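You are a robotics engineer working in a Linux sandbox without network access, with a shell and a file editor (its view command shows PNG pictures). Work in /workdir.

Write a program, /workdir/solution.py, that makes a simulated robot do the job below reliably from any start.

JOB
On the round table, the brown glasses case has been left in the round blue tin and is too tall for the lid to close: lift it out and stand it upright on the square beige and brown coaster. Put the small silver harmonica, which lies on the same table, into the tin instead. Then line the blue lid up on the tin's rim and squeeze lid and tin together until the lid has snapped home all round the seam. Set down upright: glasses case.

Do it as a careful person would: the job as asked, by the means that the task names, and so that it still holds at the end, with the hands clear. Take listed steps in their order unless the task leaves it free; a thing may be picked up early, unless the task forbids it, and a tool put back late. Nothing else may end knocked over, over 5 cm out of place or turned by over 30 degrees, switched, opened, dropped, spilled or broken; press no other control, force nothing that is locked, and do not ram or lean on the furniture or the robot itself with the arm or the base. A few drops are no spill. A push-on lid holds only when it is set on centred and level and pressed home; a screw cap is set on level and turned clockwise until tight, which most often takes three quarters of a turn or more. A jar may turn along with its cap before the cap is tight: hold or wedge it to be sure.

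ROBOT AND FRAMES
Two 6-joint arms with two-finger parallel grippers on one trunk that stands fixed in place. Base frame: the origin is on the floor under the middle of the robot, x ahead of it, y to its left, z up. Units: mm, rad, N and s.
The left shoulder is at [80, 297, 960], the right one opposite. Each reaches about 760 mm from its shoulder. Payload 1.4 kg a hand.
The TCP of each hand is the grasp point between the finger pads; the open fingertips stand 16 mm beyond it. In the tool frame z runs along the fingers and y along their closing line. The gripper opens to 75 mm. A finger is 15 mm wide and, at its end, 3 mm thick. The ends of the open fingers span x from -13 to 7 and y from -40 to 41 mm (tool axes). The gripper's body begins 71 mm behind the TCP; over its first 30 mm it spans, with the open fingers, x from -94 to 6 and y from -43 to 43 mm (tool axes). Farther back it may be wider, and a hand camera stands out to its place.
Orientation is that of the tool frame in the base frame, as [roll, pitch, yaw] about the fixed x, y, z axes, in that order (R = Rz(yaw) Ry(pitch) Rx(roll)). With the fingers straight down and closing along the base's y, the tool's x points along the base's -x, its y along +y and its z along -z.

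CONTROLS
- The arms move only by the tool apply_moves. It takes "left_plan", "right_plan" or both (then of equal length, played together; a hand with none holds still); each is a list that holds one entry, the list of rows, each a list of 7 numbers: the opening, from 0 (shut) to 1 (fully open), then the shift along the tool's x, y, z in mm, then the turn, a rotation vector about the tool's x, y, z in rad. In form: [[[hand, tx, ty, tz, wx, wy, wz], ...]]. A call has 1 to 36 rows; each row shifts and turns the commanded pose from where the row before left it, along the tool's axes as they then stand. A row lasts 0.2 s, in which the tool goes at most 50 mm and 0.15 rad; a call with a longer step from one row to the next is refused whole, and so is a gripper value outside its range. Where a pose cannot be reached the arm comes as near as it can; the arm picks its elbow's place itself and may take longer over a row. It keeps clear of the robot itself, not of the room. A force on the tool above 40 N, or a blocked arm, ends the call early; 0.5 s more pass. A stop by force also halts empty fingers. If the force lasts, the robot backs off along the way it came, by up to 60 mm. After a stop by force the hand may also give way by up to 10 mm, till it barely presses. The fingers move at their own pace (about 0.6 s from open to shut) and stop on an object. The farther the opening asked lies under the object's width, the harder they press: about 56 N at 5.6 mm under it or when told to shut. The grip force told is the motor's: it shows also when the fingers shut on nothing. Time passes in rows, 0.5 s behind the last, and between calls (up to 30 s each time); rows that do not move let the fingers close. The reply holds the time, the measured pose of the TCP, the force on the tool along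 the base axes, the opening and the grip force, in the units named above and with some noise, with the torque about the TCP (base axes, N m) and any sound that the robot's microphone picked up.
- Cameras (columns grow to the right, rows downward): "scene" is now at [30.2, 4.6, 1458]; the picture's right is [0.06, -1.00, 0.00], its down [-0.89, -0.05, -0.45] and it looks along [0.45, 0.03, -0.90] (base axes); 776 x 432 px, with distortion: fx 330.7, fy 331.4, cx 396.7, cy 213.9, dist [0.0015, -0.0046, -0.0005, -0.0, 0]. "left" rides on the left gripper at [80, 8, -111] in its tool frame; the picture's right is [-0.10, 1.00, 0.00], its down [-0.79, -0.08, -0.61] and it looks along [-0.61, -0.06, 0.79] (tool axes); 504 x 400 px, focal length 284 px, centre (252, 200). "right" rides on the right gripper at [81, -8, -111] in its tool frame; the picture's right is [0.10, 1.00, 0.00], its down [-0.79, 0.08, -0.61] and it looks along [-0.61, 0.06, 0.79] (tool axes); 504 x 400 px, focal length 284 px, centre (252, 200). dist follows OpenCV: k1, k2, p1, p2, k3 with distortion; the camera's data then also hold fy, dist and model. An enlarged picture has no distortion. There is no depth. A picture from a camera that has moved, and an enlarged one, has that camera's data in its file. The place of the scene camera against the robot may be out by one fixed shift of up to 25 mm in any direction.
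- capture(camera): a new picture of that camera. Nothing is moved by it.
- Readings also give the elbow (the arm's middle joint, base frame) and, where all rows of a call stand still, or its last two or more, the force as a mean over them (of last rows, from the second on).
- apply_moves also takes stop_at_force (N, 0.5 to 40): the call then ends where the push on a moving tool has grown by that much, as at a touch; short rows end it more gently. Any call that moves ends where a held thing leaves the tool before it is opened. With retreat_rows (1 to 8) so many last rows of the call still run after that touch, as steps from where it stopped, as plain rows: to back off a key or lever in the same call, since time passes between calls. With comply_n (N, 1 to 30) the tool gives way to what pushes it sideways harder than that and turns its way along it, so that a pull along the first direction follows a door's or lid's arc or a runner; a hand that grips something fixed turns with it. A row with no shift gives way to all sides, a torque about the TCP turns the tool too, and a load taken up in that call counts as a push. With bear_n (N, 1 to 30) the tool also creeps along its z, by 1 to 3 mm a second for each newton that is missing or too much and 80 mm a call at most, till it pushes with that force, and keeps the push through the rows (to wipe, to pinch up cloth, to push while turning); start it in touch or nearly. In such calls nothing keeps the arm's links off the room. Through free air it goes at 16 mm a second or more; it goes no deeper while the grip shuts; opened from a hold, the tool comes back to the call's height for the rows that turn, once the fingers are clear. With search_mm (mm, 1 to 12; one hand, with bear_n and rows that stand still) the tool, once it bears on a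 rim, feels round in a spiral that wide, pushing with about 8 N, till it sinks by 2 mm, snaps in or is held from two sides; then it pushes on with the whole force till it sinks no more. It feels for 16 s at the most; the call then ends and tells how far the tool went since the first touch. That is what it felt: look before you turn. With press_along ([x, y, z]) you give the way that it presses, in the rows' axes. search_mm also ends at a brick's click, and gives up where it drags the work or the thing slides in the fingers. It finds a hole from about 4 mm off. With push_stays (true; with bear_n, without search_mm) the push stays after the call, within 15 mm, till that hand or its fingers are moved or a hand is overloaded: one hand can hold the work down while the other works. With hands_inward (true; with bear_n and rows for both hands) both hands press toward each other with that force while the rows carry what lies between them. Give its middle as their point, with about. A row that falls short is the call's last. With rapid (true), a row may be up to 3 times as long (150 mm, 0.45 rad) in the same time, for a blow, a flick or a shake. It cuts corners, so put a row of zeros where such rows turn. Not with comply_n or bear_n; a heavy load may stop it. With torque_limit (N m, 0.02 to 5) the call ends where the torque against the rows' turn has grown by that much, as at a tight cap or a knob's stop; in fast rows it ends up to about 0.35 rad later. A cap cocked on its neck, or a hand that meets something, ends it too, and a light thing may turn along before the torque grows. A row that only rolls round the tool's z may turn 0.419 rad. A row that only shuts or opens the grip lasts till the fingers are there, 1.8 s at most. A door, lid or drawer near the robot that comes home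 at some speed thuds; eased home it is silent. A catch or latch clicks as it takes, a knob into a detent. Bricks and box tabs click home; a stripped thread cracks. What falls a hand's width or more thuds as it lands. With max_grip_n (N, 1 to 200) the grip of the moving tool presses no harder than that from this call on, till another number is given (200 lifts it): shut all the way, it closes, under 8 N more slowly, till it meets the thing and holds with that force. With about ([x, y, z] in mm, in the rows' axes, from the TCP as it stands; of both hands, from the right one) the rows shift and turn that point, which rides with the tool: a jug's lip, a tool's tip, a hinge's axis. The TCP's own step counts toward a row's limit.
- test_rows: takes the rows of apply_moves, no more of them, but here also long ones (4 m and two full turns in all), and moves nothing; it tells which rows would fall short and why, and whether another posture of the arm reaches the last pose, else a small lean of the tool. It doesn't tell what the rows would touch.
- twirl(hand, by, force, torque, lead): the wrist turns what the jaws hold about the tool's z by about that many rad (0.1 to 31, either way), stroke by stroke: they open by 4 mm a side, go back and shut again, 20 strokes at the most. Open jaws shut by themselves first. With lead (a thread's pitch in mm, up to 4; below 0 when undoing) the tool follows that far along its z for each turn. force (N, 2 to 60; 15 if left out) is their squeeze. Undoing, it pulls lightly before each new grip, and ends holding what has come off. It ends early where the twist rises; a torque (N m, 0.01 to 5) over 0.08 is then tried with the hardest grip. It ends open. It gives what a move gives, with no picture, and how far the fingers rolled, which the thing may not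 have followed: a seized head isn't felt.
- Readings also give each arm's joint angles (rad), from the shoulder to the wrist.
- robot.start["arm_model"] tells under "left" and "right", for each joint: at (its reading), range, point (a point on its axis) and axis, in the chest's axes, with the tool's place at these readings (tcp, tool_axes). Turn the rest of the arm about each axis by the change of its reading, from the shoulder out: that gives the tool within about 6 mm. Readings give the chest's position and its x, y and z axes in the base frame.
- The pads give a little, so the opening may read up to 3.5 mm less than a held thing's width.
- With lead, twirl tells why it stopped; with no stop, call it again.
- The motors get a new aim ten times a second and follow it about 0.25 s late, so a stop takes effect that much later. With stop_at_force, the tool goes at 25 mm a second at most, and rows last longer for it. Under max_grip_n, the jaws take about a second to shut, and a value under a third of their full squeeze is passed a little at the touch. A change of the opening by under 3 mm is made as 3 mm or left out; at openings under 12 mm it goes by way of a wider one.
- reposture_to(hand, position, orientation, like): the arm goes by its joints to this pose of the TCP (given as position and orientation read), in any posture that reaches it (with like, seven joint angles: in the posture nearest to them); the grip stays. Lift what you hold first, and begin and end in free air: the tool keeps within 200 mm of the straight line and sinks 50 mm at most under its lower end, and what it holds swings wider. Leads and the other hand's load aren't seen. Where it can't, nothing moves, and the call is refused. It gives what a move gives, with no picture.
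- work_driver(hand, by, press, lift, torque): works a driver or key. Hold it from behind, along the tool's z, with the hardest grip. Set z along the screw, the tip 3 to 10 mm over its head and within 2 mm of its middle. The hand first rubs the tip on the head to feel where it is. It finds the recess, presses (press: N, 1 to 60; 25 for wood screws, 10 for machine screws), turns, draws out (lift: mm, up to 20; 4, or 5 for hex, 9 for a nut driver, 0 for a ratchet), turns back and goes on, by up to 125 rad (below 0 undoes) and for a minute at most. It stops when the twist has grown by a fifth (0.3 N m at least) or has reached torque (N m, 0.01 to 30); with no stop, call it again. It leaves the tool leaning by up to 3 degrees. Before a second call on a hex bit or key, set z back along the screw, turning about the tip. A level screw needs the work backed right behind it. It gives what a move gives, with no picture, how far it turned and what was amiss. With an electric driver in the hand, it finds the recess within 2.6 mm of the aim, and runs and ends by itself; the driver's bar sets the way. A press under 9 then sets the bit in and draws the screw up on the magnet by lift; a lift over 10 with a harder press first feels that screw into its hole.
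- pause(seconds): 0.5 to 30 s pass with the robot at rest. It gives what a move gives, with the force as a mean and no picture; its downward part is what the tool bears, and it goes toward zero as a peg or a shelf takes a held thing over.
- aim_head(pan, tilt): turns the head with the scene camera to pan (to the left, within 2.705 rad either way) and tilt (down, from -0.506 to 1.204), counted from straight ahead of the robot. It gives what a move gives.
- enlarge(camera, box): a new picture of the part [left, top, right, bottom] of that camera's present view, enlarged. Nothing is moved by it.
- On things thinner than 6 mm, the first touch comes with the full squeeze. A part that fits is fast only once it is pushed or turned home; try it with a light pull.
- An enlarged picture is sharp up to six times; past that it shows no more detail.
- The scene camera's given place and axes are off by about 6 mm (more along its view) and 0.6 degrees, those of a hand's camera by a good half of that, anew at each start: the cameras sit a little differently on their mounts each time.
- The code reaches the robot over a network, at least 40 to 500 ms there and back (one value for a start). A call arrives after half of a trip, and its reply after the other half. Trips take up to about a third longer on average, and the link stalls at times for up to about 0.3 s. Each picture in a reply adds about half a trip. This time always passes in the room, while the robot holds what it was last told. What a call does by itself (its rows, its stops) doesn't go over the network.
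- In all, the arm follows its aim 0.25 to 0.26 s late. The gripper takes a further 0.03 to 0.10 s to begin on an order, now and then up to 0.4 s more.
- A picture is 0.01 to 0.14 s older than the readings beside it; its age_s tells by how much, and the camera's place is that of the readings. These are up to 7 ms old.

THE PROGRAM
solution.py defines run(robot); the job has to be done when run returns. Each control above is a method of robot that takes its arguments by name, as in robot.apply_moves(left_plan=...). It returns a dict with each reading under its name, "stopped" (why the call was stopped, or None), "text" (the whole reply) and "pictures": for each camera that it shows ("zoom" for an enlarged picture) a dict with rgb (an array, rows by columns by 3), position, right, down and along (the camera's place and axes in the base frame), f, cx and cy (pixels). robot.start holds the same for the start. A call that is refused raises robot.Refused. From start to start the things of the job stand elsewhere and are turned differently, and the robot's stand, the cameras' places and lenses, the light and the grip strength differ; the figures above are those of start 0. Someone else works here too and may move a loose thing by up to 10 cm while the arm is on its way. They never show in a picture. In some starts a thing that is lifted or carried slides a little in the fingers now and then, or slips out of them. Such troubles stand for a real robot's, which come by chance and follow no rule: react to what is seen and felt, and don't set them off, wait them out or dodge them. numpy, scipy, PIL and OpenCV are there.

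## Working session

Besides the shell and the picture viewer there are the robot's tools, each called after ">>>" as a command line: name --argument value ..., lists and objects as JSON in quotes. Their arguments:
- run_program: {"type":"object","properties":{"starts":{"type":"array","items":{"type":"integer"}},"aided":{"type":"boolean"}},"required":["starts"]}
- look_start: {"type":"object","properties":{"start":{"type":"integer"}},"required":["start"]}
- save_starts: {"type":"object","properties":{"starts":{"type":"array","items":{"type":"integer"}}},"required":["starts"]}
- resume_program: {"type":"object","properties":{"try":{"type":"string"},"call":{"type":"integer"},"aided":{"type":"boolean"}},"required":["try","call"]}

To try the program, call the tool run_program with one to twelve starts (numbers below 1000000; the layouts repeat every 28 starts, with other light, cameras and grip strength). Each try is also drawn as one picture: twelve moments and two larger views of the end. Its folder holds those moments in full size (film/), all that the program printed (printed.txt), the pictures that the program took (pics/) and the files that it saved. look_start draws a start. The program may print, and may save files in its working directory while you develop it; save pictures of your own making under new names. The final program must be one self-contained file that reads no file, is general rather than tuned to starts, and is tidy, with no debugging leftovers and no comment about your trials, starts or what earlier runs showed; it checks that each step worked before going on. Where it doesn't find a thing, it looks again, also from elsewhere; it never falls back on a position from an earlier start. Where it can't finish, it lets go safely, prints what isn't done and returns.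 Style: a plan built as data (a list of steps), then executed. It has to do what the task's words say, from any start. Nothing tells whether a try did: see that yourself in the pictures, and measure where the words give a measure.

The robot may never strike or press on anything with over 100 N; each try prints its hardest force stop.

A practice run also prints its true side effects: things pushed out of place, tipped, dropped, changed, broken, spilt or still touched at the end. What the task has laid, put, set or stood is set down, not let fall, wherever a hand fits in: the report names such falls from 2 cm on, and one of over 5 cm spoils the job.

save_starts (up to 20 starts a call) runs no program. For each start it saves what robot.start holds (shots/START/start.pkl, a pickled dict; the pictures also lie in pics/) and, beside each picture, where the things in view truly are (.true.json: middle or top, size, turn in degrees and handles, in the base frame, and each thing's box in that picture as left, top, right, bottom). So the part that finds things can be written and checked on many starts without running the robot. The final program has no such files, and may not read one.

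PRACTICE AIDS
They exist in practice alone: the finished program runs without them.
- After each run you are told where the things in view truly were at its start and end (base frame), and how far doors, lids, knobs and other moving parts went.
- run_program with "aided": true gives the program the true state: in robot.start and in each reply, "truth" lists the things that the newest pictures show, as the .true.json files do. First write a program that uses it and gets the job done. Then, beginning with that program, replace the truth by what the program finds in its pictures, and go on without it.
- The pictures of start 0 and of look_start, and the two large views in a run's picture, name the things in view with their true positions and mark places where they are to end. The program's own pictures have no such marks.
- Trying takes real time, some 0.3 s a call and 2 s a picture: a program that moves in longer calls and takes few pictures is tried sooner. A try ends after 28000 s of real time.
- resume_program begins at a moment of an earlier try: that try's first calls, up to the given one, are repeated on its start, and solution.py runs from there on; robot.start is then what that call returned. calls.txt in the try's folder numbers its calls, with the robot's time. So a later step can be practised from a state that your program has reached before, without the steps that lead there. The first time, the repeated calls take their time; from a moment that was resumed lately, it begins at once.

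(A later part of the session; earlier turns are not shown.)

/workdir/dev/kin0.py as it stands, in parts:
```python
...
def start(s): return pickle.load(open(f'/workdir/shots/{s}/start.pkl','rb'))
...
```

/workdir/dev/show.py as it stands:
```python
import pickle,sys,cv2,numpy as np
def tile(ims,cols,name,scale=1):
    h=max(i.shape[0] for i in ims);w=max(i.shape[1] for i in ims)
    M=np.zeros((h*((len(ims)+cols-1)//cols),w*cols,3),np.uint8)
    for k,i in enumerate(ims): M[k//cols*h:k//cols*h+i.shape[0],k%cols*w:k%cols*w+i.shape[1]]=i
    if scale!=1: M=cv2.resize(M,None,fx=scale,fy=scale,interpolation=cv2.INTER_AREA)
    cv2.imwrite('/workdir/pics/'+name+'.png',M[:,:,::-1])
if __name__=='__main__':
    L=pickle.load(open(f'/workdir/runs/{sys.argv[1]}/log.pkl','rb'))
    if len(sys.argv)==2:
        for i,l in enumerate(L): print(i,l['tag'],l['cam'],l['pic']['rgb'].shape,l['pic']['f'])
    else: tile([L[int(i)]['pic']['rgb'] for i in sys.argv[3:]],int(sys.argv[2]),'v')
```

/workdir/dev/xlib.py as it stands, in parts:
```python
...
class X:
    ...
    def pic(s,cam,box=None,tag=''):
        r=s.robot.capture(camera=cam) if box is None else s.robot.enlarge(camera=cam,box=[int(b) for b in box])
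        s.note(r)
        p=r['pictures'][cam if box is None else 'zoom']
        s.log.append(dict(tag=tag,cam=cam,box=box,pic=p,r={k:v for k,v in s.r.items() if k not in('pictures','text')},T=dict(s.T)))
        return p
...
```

View /workdir/pics/v.png

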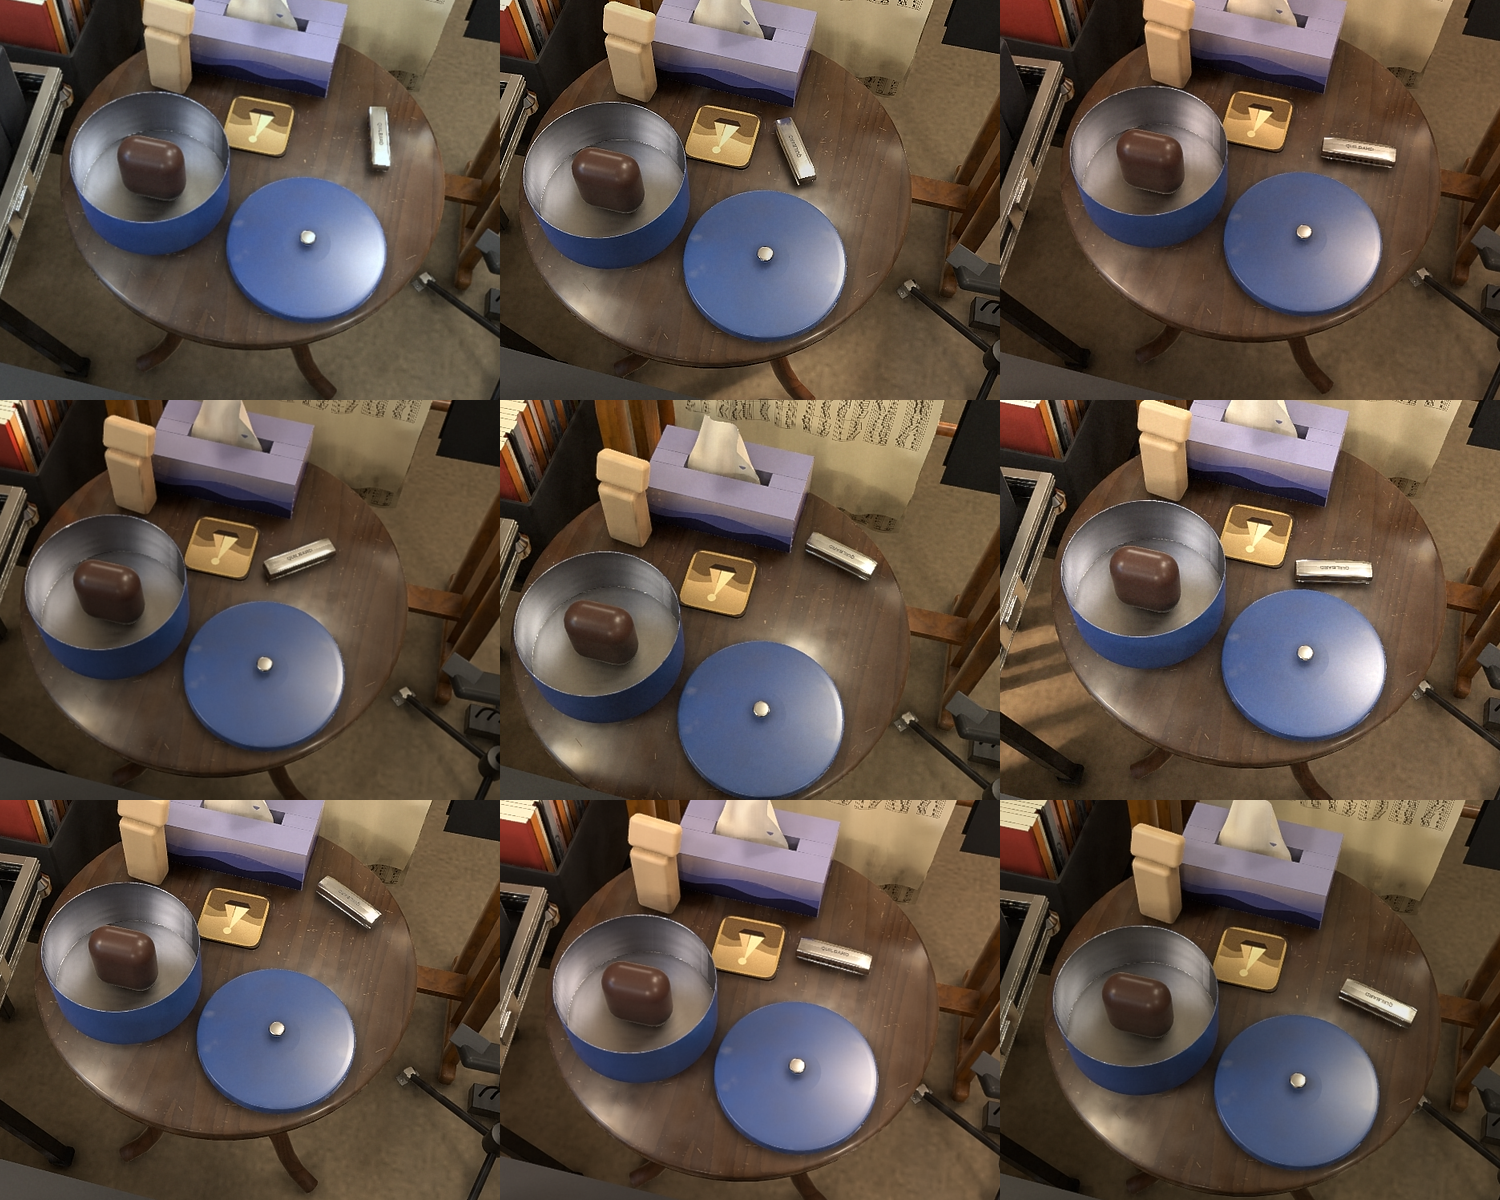

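View /workdir/pics/v1.png

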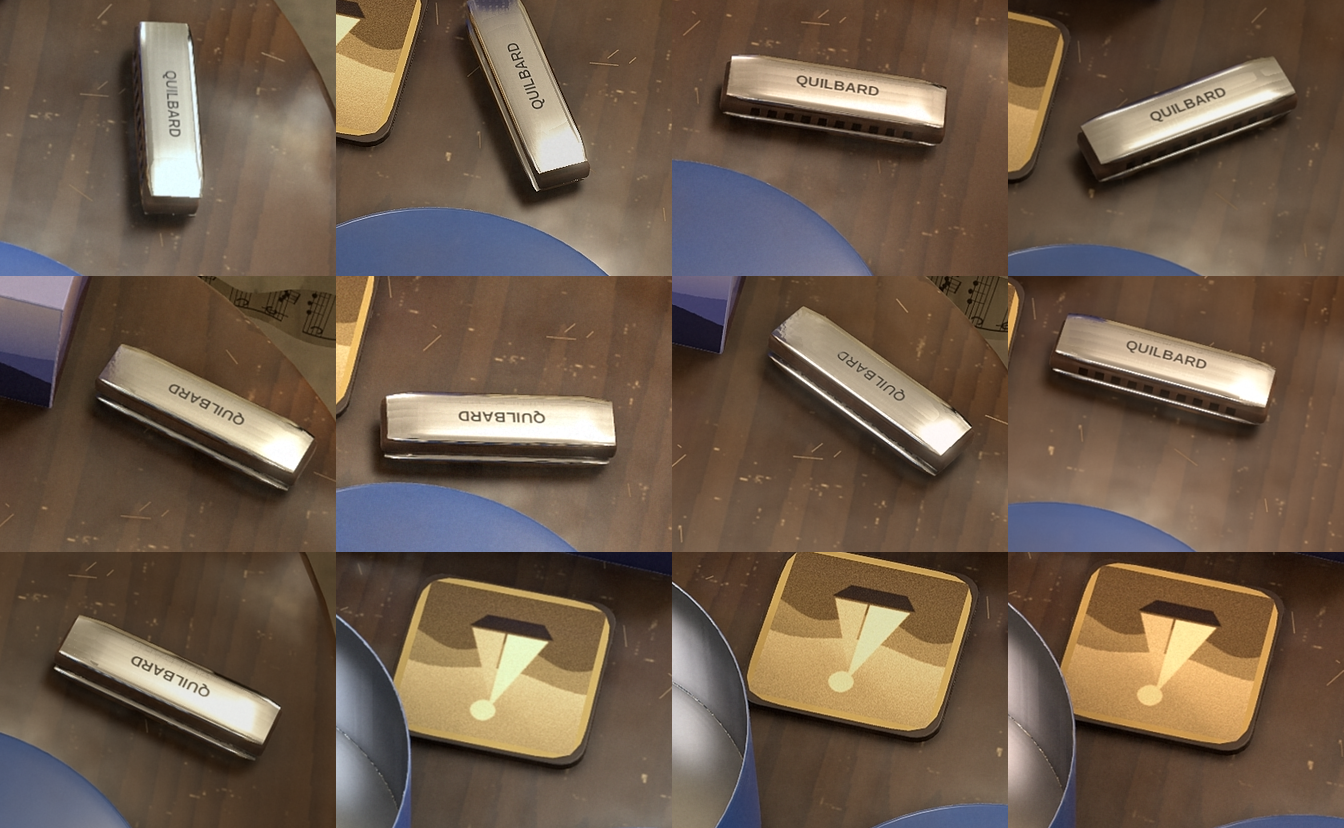

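```bash
cd /workdir/dev
cat > vis.py <<'E'
import numpy as np, cv2
from scipy.spatial.transform import Rotation as Rot
TABLE=660.
def rot(w): return cv2.Rodrigues(np.asarray(w,float))[0]
class View:
    def __init__(s,pic):
        s.rgb=pic['rgb'];s.C=np.array(pic['position'],float)
        s.R=Rot.from_matrix(np.array([pic['right'],pic['down'],pic['along']],float).T).as_matrix()
        s.f=pic['f'];s.c=np.array([pic['cx'],pic['cy']],float)+OFF
        a=cv2.GaussianBlur(s.rgb.astype(np.float32),(0,0),0.7);l=np.log(a+12)
        s.ch=dict(light=np.log(a.mean(2)+12),blue=l[...,2]-l[...,0],red=l[...,0],brown=l[...,0]-l[...,1])
        s.h,s.w=a.shape[:2]
    def project(s,P,pose=None):
        C,R=pose or (s.C,s.R)
        v=(P-C)@R
        return s.c+s.f*v[...,:2]/np.maximum(v[...,2:],1)
    def sample(s,name,uv):
        uv=uv.astype(np.float32)
        return cv2.remap(s.ch[name],uv[...,0],uv[...,1],cv2.INTER_LINEAR,borderMode=cv2.BORDER_REPLICATE)
    def response(s,kind,uv,n,reach):
        t=np.arange(-reach-3,reach+3.01,0.5);g=uv[:,None]+t[None,:,None]*n[:,None];side=n[:,None,::-1]*[1,-1]
        def prof(name): return (s.sample(name,g)+s.sample(name,g+1.5*side)+s.sample(name,g-1.5*side))/3
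        def drop(name): a=prof(name);return a[:,4:-8]-a[:,8:-4]
        if kind=='blue': r=drop('blue')/0.12
        elif kind=='bright': r=drop('red')/0.15
        elif kind=='dark': r=-drop('light')/0.15
        elif kind=='brown': r=drop('brown')/0.06
        elif kind=='rim':
            a=prof('light');r=(a[:,6:-6]-np.maximum(a[:,2:-10],a[:,10:-2]))/0.1
            r=np.maximum(r,0)+0.3*np.hypot(drop('light')/0.15,drop('blue')/0.12)
        else: r=np.hypot(drop('light')/0.15,drop('blue')/0.12)
        return t[6:-6],r
OFF=-0.5
def ring(c,r,z,n=72):
    a=np.linspace(0,2*np.pi,n,endpoint=False);u=np.c_[np.cos(a),np.sin(a),0*a]
    return np.array([c[0],c[1],z])+r*u,np.cross([0,0,1],u)
def rectangle(c,yaw,sx,sy,z,corner,step=6):
    P=[];T=[]
    for k in range(4):
        a=yaw+k*np.pi/2;u=np.array([np.cos(a),np.sin(a),0]);t=np.array([-u[1],u[0],0]);d,l=((sx,sy),(sy,sx))[k%2]
        for x in np.linspace(corner-l/2,l/2-corner,max(3,int((l-2*corner)/step))):
            P.append([c[0],c[1],z]+u*d/2+t*x);T.append(t)
    return np.array(P),np.array(T)
def lathe(c,axis,profile,eye,n=72):
    e1=np.cross(axis,[0,1,0]);e1/=np.linalg.norm(e1);e2=np.cross(axis,e1)
    a=np.linspace(0,2*np.pi,n,endpoint=False);u=np.cos(a)[:,None]*e1+np.sin(a)[:,None]*e2
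    pr=np.array(profile,float);Q=c+pr[None,:,:1]*u[:,None]+pr[None,:,1:]*axis
    v=Q-eye;k=np.argmax(np.einsum('ijk,ik->ij',v,u)/np.abs(v@axis),1)
    return Q[np.arange(n),k],np.cross(axis,u)
def image_edge(v,P,T,pose):
    uv=v.project(P,pose);d=v.project(P+0.1*T,pose)-uv;d/=np.linalg.norm(d,axis=1,keepdims=True)+1e-12
    return uv,np.c_[-d[:,1],d[:,0]]
def fit(model,x0,sigma,reaches,x=None,noise=1.0):
    """model(x) -> list of (view, pose, kind, P, T, keep)"""
    x0=np.array(x0,float);x=x0.copy() if x is None else np.array(x,float);sigma=np.array(sigma,float)
    W=np.diag(sigma**-2) if sigma.ndim==1 else np.linalg.inv(sigma);h=np.minimum(1e-2*np.sqrt(1/np.diag(W)),0.05)
    for reach in reaches:
        cur=model(x);obs=[]
        for v,pose,kind,P,T,keep in cur:
            uv,n=image_edge(v,P,T,pose)
            ok=keep&(uv>4).all(1)&(uv<[v.w-5,v.h-5]).all(1)
            t,r=v.response(kind,uv,n,reach)
            k=np.argmax(np.minimum(r,2+0.3*r)*np.exp(-0.5*(t/reach)**2),1);i=np.arange(len(k))
            for _ in range(2):
                k=np.clip(k,1,len(t)-2);k=k+np.argmax(np.c_[r[i,k-1],r[i,k],r[i,k+1]],1)-1
            k=np.clip(k,1,len(t)-2);a,b,c=r[i,k-1],r[i,k],r[i,k+1]
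            off=t[k]+0.5*np.clip(0.5*(c-a)/np.maximum(2*b-a-c,1e-6),-1,1)
            obs.append((uv,n,off,ok*np.clip(b-0.4,0,1),ok))
        off=np.concatenate([o[2] for o in obs]);w0=np.concatenate([o[3] for o in obs])
        J=np.array([np.concatenate([((m[0].project(m[3],m[1])-o[0])*o[1]).sum(1) for m,o in zip(model(x+h*e),obs)])/h[j] for j,e in enumerate(np.eye(len(x)))]).T
        J=np.nan_to_num(J);d=np.zeros(len(x))
        for scale in np.geomspace(max(reach/2,0.8),max(reach/6,0.8),5):
            w=w0/(1+((off-J@d)/scale)**2)**2/(noise*max(1,scale))**2
            H=J.T@(J*w[:,None])+W;d=np.linalg.solve(H,J.T@(w*off)+W@(x0-x))
        x=x+d
    res=off-J@d;good=(np.abs(res)<1.5)&(w0>0.3);k=np.cumsum([0]+[len(o[2]) for o in obs])
    return x,np.linalg.inv(H),[(int(good[a:b].sum()),int(o[4].sum())) for a,b,o in zip(k,k[1:],obs)],[(o[0]+o[1]*o[2][:,None],good[a:b],o[4],res[a:b]) for a,b,o in zip(k,k[1:],obs)]
def paint(v,items,det=None,scale=1):
    im=cv2.resize(v.rgb,None,fx=scale,fy=scale,interpolation=cv2.INTER_CUBIC)
    for j,(vv,pose,kind,P,T,keep) in enumerate(items):
        if vv is not v: continue
        uv=v.project(P,pose)
        for i,p in enumerate(uv):
            if keep[i] and np.abs(p).max()<5000:
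                col=(0,255,0) if det is None or det[j][1][i] else (255,0,0)
                cv2.circle(im,tuple(np.round(((p+0.5)*scale-0.5)*16).astype(int)),16,col,-1,cv2.LINE_AA,4)
    return im
E
cat > g1.py <<'E'
import pickle,glob
from vis import *
from show import tile
np.set_printoptions(precision=2,suppress=True,linewidth=170)
UP=np.array([0,0,1.])
def items(v,pose,T,g):
    tin=T['biscuit tin']['centre'];lid=T['lid']['centre'];co=T['coaster'];out=[]
    P,Tt=ring(tin,g[0],745+g[1]);out.append((v,pose,'rim',P,Tt,np.ones(len(P),bool)))
    P,Tt=ring(tin,g[2],660);u=(P-tin)[:,:2];e=(pose[0]-P)[:,:2];out.append((v,pose,'blue',P,Tt,(u*e).sum(1)/98/np.linalg.norm(pose[0]-P,axis=1)>0.15))
    P,Tt=lathe(np.array([*lid[:2],660.]),UP,[(g[3],g[4]),(g[3],g[5])],pose[0]);out.append((v,pose,'blue',P,Tt,np.ones(len(P),bool)))
    P,Tt=rectangle(co['centre'],np.radians(co['yaw']),g[6],g[6],665,16);out.append((v,pose,'bright',P,Tt,np.ones(len(P),bool)))
    return out
if __name__=='__main__':
  for f in sorted(glob.glob('../runs/005_*/log.pkl')):
    L=pickle.load(open(f,'rb'));V=[View(L[i]['pic']) for i in (1,2,3,5)];T=L[5]['T']
    g0=np.array([97.5,0,98,101,0,12,88])
    def model(x,VV,g=None):
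        pose=(V[0].C+x[:3],rot(x[3:6])@V[0].R)
        return sum([items(v,pose,T,x[6:] if g is None else g) for v in VV],[])
    x,_,n,_=fit(lambda x:model(x,V[:1],g0),np.zeros(6),[15,15,15,.01,.01,.01],[24,16,10,6,4,3])
    x,cov,n,det=fit(lambda x:model(x,V),np.r_[np.zeros(6),g0],[15,15,15,.01,.01,.01,2,0.01,2,2,2,4,3],[6,4,3,3,2],np.r_[x,g0])
    print(f[8:-8],x[:3],np.degrees(x[3:6]),x[6:],n[:4])
  print(np.sqrt(np.diag(cov)))
  tile([paint(v,model(x,V),det) for v in V],2,'v')
E
python3 g1.py
```

```text
005_start0 [-10.96   0.04  -9.17] [ 0.05 -0.3  -0.61] [ 97.36  -0.    97.21 100.83   1.47  12.44  90.62] [(71, 72), (25, 25), (72, 72), (35, 36)]
005_start1 [ -9.07  -6.93 -11.9 ] [0.43 0.64 0.47] [ 97.22  -0.    97.16 100.54   1.63  13.18  90.26] [(72, 72), (24, 24), (72, 72), (36, 36)]
005_start12 [-11.52  -6.88  -5.84] [-0.11  0.18 -0.07] [ 97.29  -0.    97.08 100.62   1.41  12.97  90.46] [(71, 72), (25, 25), (72, 72), (35, 36)]
005_start19 [-10.3   -0.06  -2.26] [ 0.17 -0.05  0.07] [ 97.21  -0.    97.29 100.74   1.87  12.7   90.57] [(71, 72), (24, 24), (72, 72), (36, 36)]
005_start2 [-1.84  5.19  2.48] [0.38 0.21 0.31] [ 97.22  -0.    97.23 100.66   1.81  12.59  90.45] [(72, 72), (23, 23), (72, 72), (36, 36)]
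005_start21 [ 23.47   4.78 -24.13] [-0.48  0.04 -0.22] [ 97.3   -0.    97.17 100.58   0.65  13.2   90.4 ] [(70, 72), (24, 24), (72, 72), (35, 36)]
005_start5 [ -2.74   7.51 -11.65] [0.   0.21 0.11] [ 97.28  -0.    97.18 100.59   1.3   13.12  90.29] [(72, 72), (25, 25), (72, 72), (36, 36)]
005_start6 [-8.2  -6.35 -9.91] [ 0.1   0.4  -0.64] [ 97.28  -0.    97.25 100.71   1.44  12.33  90.5 ] [(71, 72), (24, 24), (72, 72), (36, 36)]
005_start9 [ 6.58  2.21 -7.85] [-0.29  0.23 -0.1 ] [ 97.31  -0.    97.24 100.7    1.26  12.26  90.48] [(72, 72), (24, 24), (72, 72), (36, 36)]
[1.02 1.55 0.59 0.   0.   0.   0.13 0.01 0.13 0.16 0.88 0.63 0.16]
```

View /workdir/pics/v.png

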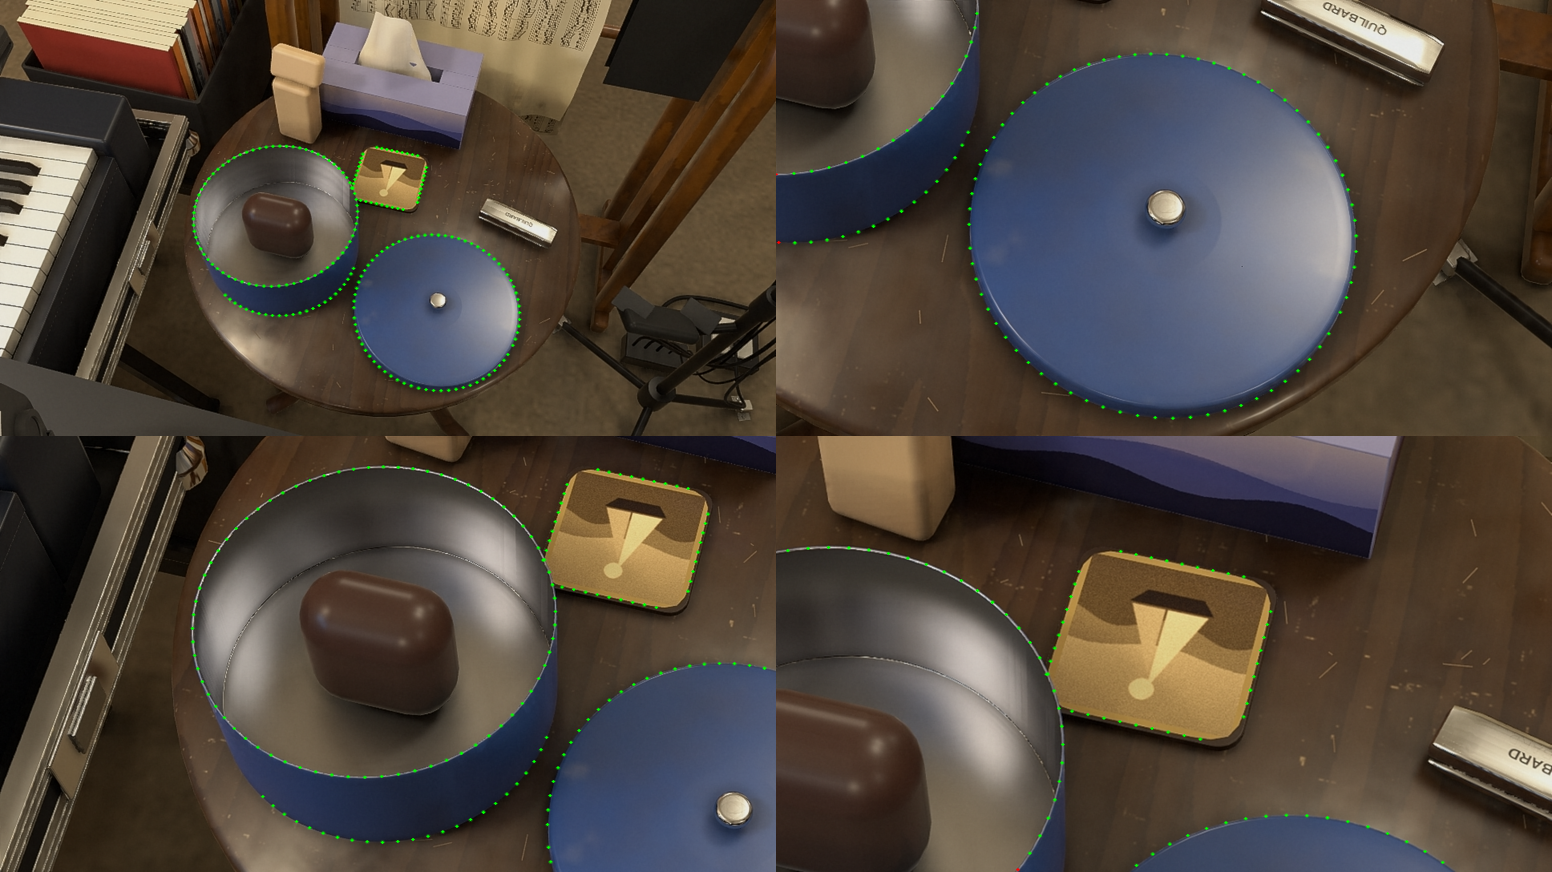

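```bash
cd /workdir/dev && cat > g2.py <<'E'
import pickle,glob,sys
from vis import *
from show import tile
from g1 import items
np.set_printoptions(precision=2,suppress=True,linewidth=170)
g0=np.array([97.3,0,97.2,100.7,1.4,12.7,90.4])
POLY=np.array([[40,400],[45,290],[170,150],[195,150],[200,280],[315,280],[315,145],[345,145],[490,290],[490,400]],np.int32)
M=np.zeros((400,504),np.uint8);cv2.fillPoly(M,[POLY],1)
def hidden_by_tin(eye,P,tin):
    s=np.linspace(0.02,1,40)[:,None,None];z=np.clip((746-P[:,2])/(eye[2]-P[:,2]),0,1)[None,:,None]
    Q=P+(eye-P)*s*z
    return (np.linalg.norm(Q[...,:2]-tin[:2],axis=2)<99).any(0)
def model(x,v,T,tcp,hand):
    Rw=rot(x[3:]);pose=(tcp+x[:3]+Rw@(v.C-tcp),Rw@v.R);out=[]
    for k,(vv,p,kind,P,Tt,keep) in enumerate(items(v,pose,T,g0)):
        uv=v.project(P,pose);u=np.clip(uv[:,0],0,503).astype(int);w=np.clip(uv[:,1],0,399).astype(int)
        if hand=='right': u=503-u
        keep=keep&(M[w,u]==0)
        if k>1: keep&=~hidden_by_tin(pose[0],P,np.array(T['biscuit tin']['centre']))
        out.append((vv,p,kind,P,Tt,keep))
    return out
def search(model,x0,cov,n=3000):
    rng=np.random.default_rng(0);cur=model(x0);S=np.zeros(n);X=rng.multivariate_normal(0*x0,cov,n);h=1e-2*np.sqrt(np.diag(cov))
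    alt=[model(x0+h*e) for e in np.eye(len(x0))]
    for j,(v,pose,kind,P,T,keep) in enumerate(cur):
        uv,nn=image_edge(v,P,T,pose);ok=keep&(uv>4).all(1)&(uv<[v.w-5,v.h-5]).all(1)
        if not ok.any(): continue
        J=np.array([((v.project(a[j][3],a[j][1])-uv)*nn).sum(1)/h[i] for i,a in enumerate(alt)])[:,ok]
        t,r=v.response(kind,uv[ok],nn[ok],50);r=cv2.blur(cv2.dilate(np.clip(r,0,2).astype(np.float32),np.ones((1,7))),(7,1))
        k=np.clip(np.round((X@J+50)*2),0,len(t)-1).astype(int);S+=r[np.arange(len(r)),k].sum(1)
    return x0+X[np.argsort(-S)[:4]]
if __name__=='__main__':
  data=[];ims=[]
  for f in sorted(glob.glob('../runs/005_*/log.pkl')):
    L=pickle.load(open(f,'rb'))
    for l in L:
        if l['cam']=='scene' or l['box']: continue
        v=View(l['pic']);h=l['cam'];tcp=np.array(l['r'][h+'_position']);m=lambda x:model(x,v,l['T'],tcp,h)
        sg=np.array([7,7,7,.05,.05,.05]);best=None
        for xs in search(m,np.zeros(6),np.diag(sg**2),20000):
            r=fit(m,np.zeros(6),sg*3,[8,5,4,3,3],xs)
            if best is None or sum(a for a,b in r[2])>sum(a for a,b in best[2]): best=r
        x,cov,n,det=best
        if f[8:-8] in('005_start0','005_start5'):
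            print(f[8:-8],l['tag'],x[:3],np.degrees(x[3:]),n,np.sqrt(np.diag(cov))[:3])
        if f[8:-8]=='005_start5': ims.append(paint(v,m(x),det))
        data.append(dict(run=f[8:-8],tag=l['tag'],hand=h,x=x,cov=cov,n=n,r=l['r'],C=v.C,R=v.R))
  pickle.dump(data,open('poses.pkl','wb'));tile(ims,5,'v',0.7)
  Ls=[pickle.load(open(f,'rb')) for f in sorted(glob.glob('../runs/005_*/log.pkl'))]
  tile([l['pic']['rgb'] for L in Ls[:3] for l in L if 'tips' in l['tag']],3,'v1')
E
time python3 g2.py
```

```text
005_start0 left0 [ 4.76 -3.54 -2.71] [ 2.54 -2.83 -0.92] [(60, 62), (6, 6), (67, 67), (7, 7)] [1.03 1.1  1.15]
005_start0 left1 [ 1.84 -7.67 -1.96] [ 0.99 -3.9  -0.65] [(18, 18), (7, 7), (48, 48), (24, 24)] [1.11 0.65 0.38]
005_start0 left2 [ 2.85 -8.87 -3.69] [ 3.   -2.88  0.07] [(0, 0), (4, 4), (38, 38), (23, 23)] [0.89 1.11 0.28]
005_start0 left3 [ 1.55 -5.56 -5.29] [ 1.78 -3.08 -0.55] [(19, 19), (19, 19), (48, 48), (36, 36)] [0.72 0.62 0.48]
005_start0 left4 [ 2.76  2.54 -1.27] [ 1.96 -1.55 -0.42] [(40, 41), (0, 0), (0, 0), (12, 12)] [1.45 2.55 0.4 ]
005_start0 left5 [2.88 0.02 1.81] [ 2.16 -2.44 -0.01] [(40, 41), (0, 0), (0, 0), (0, 0)] [0.88 1.68 0.28]
005_start0 left6 [3.08 0.4  1.95] [ 0.4  -2.17 -0.25] [(0, 0), (0, 0), (0, 0), (13, 13)] [18.01 14.6  18.78]
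005_start0 left7 [ 2.67 -6.08 -1.88] [ 2.35 -2.66 -0.77] [(41, 42), (0, 0), (27, 27), (13, 13)] [0.63 0.43 0.36]
005_start0 left8 [-0.7  -5.54  0.82] [ 2.19 -2.73 -0.71] [(37, 40), (0, 0), (29, 31), (17, 17)] [0.44 0.49 0.31]
005_start0 right0 [  2.11 -16.28 -21.3 ] [-4.21  7.48 -1.06] [(32, 32), (13, 13), (67, 67), (36, 36)] [1.14 1.11 1.  ]
005_start0 right1 [  4.69 -10.93  -7.2 ] [-4.19  3.8  -1.54] [(3, 3), (11, 11), (48, 56), (17, 18)] [1.31 1.43 0.96]
005_start0 right2 [  4.52  -3.33 -14.96] [-1.64  5.94 -0.17] [(4, 4), (8, 8), (14, 14), (32, 36)] [0.77 1.5  2.83]
005_start0 right3 [-0.86 -6.78 -5.37] [-3.11  3.86 -0.91] [(0, 0), (0, 0), (14, 14), (25, 28)] [3.68 5.81 9.21]
005_start0 right4 [  2.51 -10.23 -15.93] [-2.49  5.77 -0.74] [(24, 32), (16, 22), (42, 49), (15, 18)] [0.65 0.45 0.44]
005_start0 right5 [ -2.84 -16.91 -11.04] [-4.48  4.25 -1.19] [(1, 7), (10, 10), (63, 63), (33, 33)] [0.83 1.41 0.78]
005_start5 left0 [ 3.73 -3.52 -1.38] [2.3  0.05 1.07] [(51, 58), (0, 0), (61, 61), (12, 12)] [1.14 1.24 1.13]
005_start5 left1 [-2.11 -0.4  -3.88] [ 2.23 -1.31  0.95] [(21, 21), (9, 9), (50, 50), (16, 18)] [1.43 0.65 0.38]
005_start5 left2 [ 1.25 -2.18 -3.75] [ 3.67 -0.28  1.81] [(0, 0), (5, 5), (40, 40), (24, 24)] [0.86 1.27 0.28]
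005_start5 left3 [ 3.74 -2.67 -5.31] [ 2.37 -0.24  1.27] [(21, 21), (20, 20), (48, 49), (36, 36)] [0.7  0.56 0.48]
005_start5 left4 [ 4.47  1.6  -2.68] [1.17 1.1  1.27] [(41, 42), (0, 0), (0, 0), (12, 12)] [1.51 2.62 0.35]
005_start5 left5 [ 4.29  1.89 -0.  ] [ 1.82 -0.39 -0.03] [(41, 41), (0, 0), (0, 0), (0, 0)] [0.85 1.84 0.26]
005_start5 left6 [-0.37 -0.54 -5.42] [0.93 0.04 1.78] [(0, 0), (0, 0), (0, 0), (19, 19)] [15.82  9.6   2.93]
005_start5 left7 [ 1.16 -5.82 -1.82] [2.21 0.33 1.01] [(39, 43), (0, 0), (28, 28), (12, 12)] [0.63 0.41 0.37]
005_start5 left8 [-3.9  -2.4  -1.07] [2.33 0.38 1.04] [(40, 41), (0, 0), (29, 31), (16, 16)] [0.42 0.5  0.31]
005_start5 right0 [-0.3   8.58  0.66] [ 1.56 -2.33 -4.25] [(30, 33), (15, 15), (64, 67), (36, 36)] [1.42 1.34 1.5 ]
005_start5 right1 [-7.57  4.85  1.64] [ 2.41 -1.74 -4.49] [(42, 49), (24, 24), (39, 41), (14, 23)] [0.8  0.68 0.59]
005_start5 right2 [-4.85 12.68  7.79] [ 1.68 -1.5  -3.76] [(0, 0), (3, 3), (0, 0), (36, 36)] [2.84 1.38 3.51]
005_start5 right3 [-6.62 13.66  3.79] [ 2.07 -2.19 -3.98] [(0, 0), (0, 0), (2, 12), (36, 36)] [1.27 2.75 3.74]
005_start5 right4 [-8.99  0.87  4.32] [ 2.62 -0.99 -3.93] [(29, 42), (19, 26), (38, 46), (11, 29)] [0.77 0.76 0.39]
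005_start5 right5 [  6.71  15.85 -16.5 ] [-5.62  3.89  5.09] [(4, 8), (0, 11), (5, 47), (11, 26)] [6.43 9.89 1.99]
real	0m25.787s
user	0m41.423s
sys	0m0.357s
```

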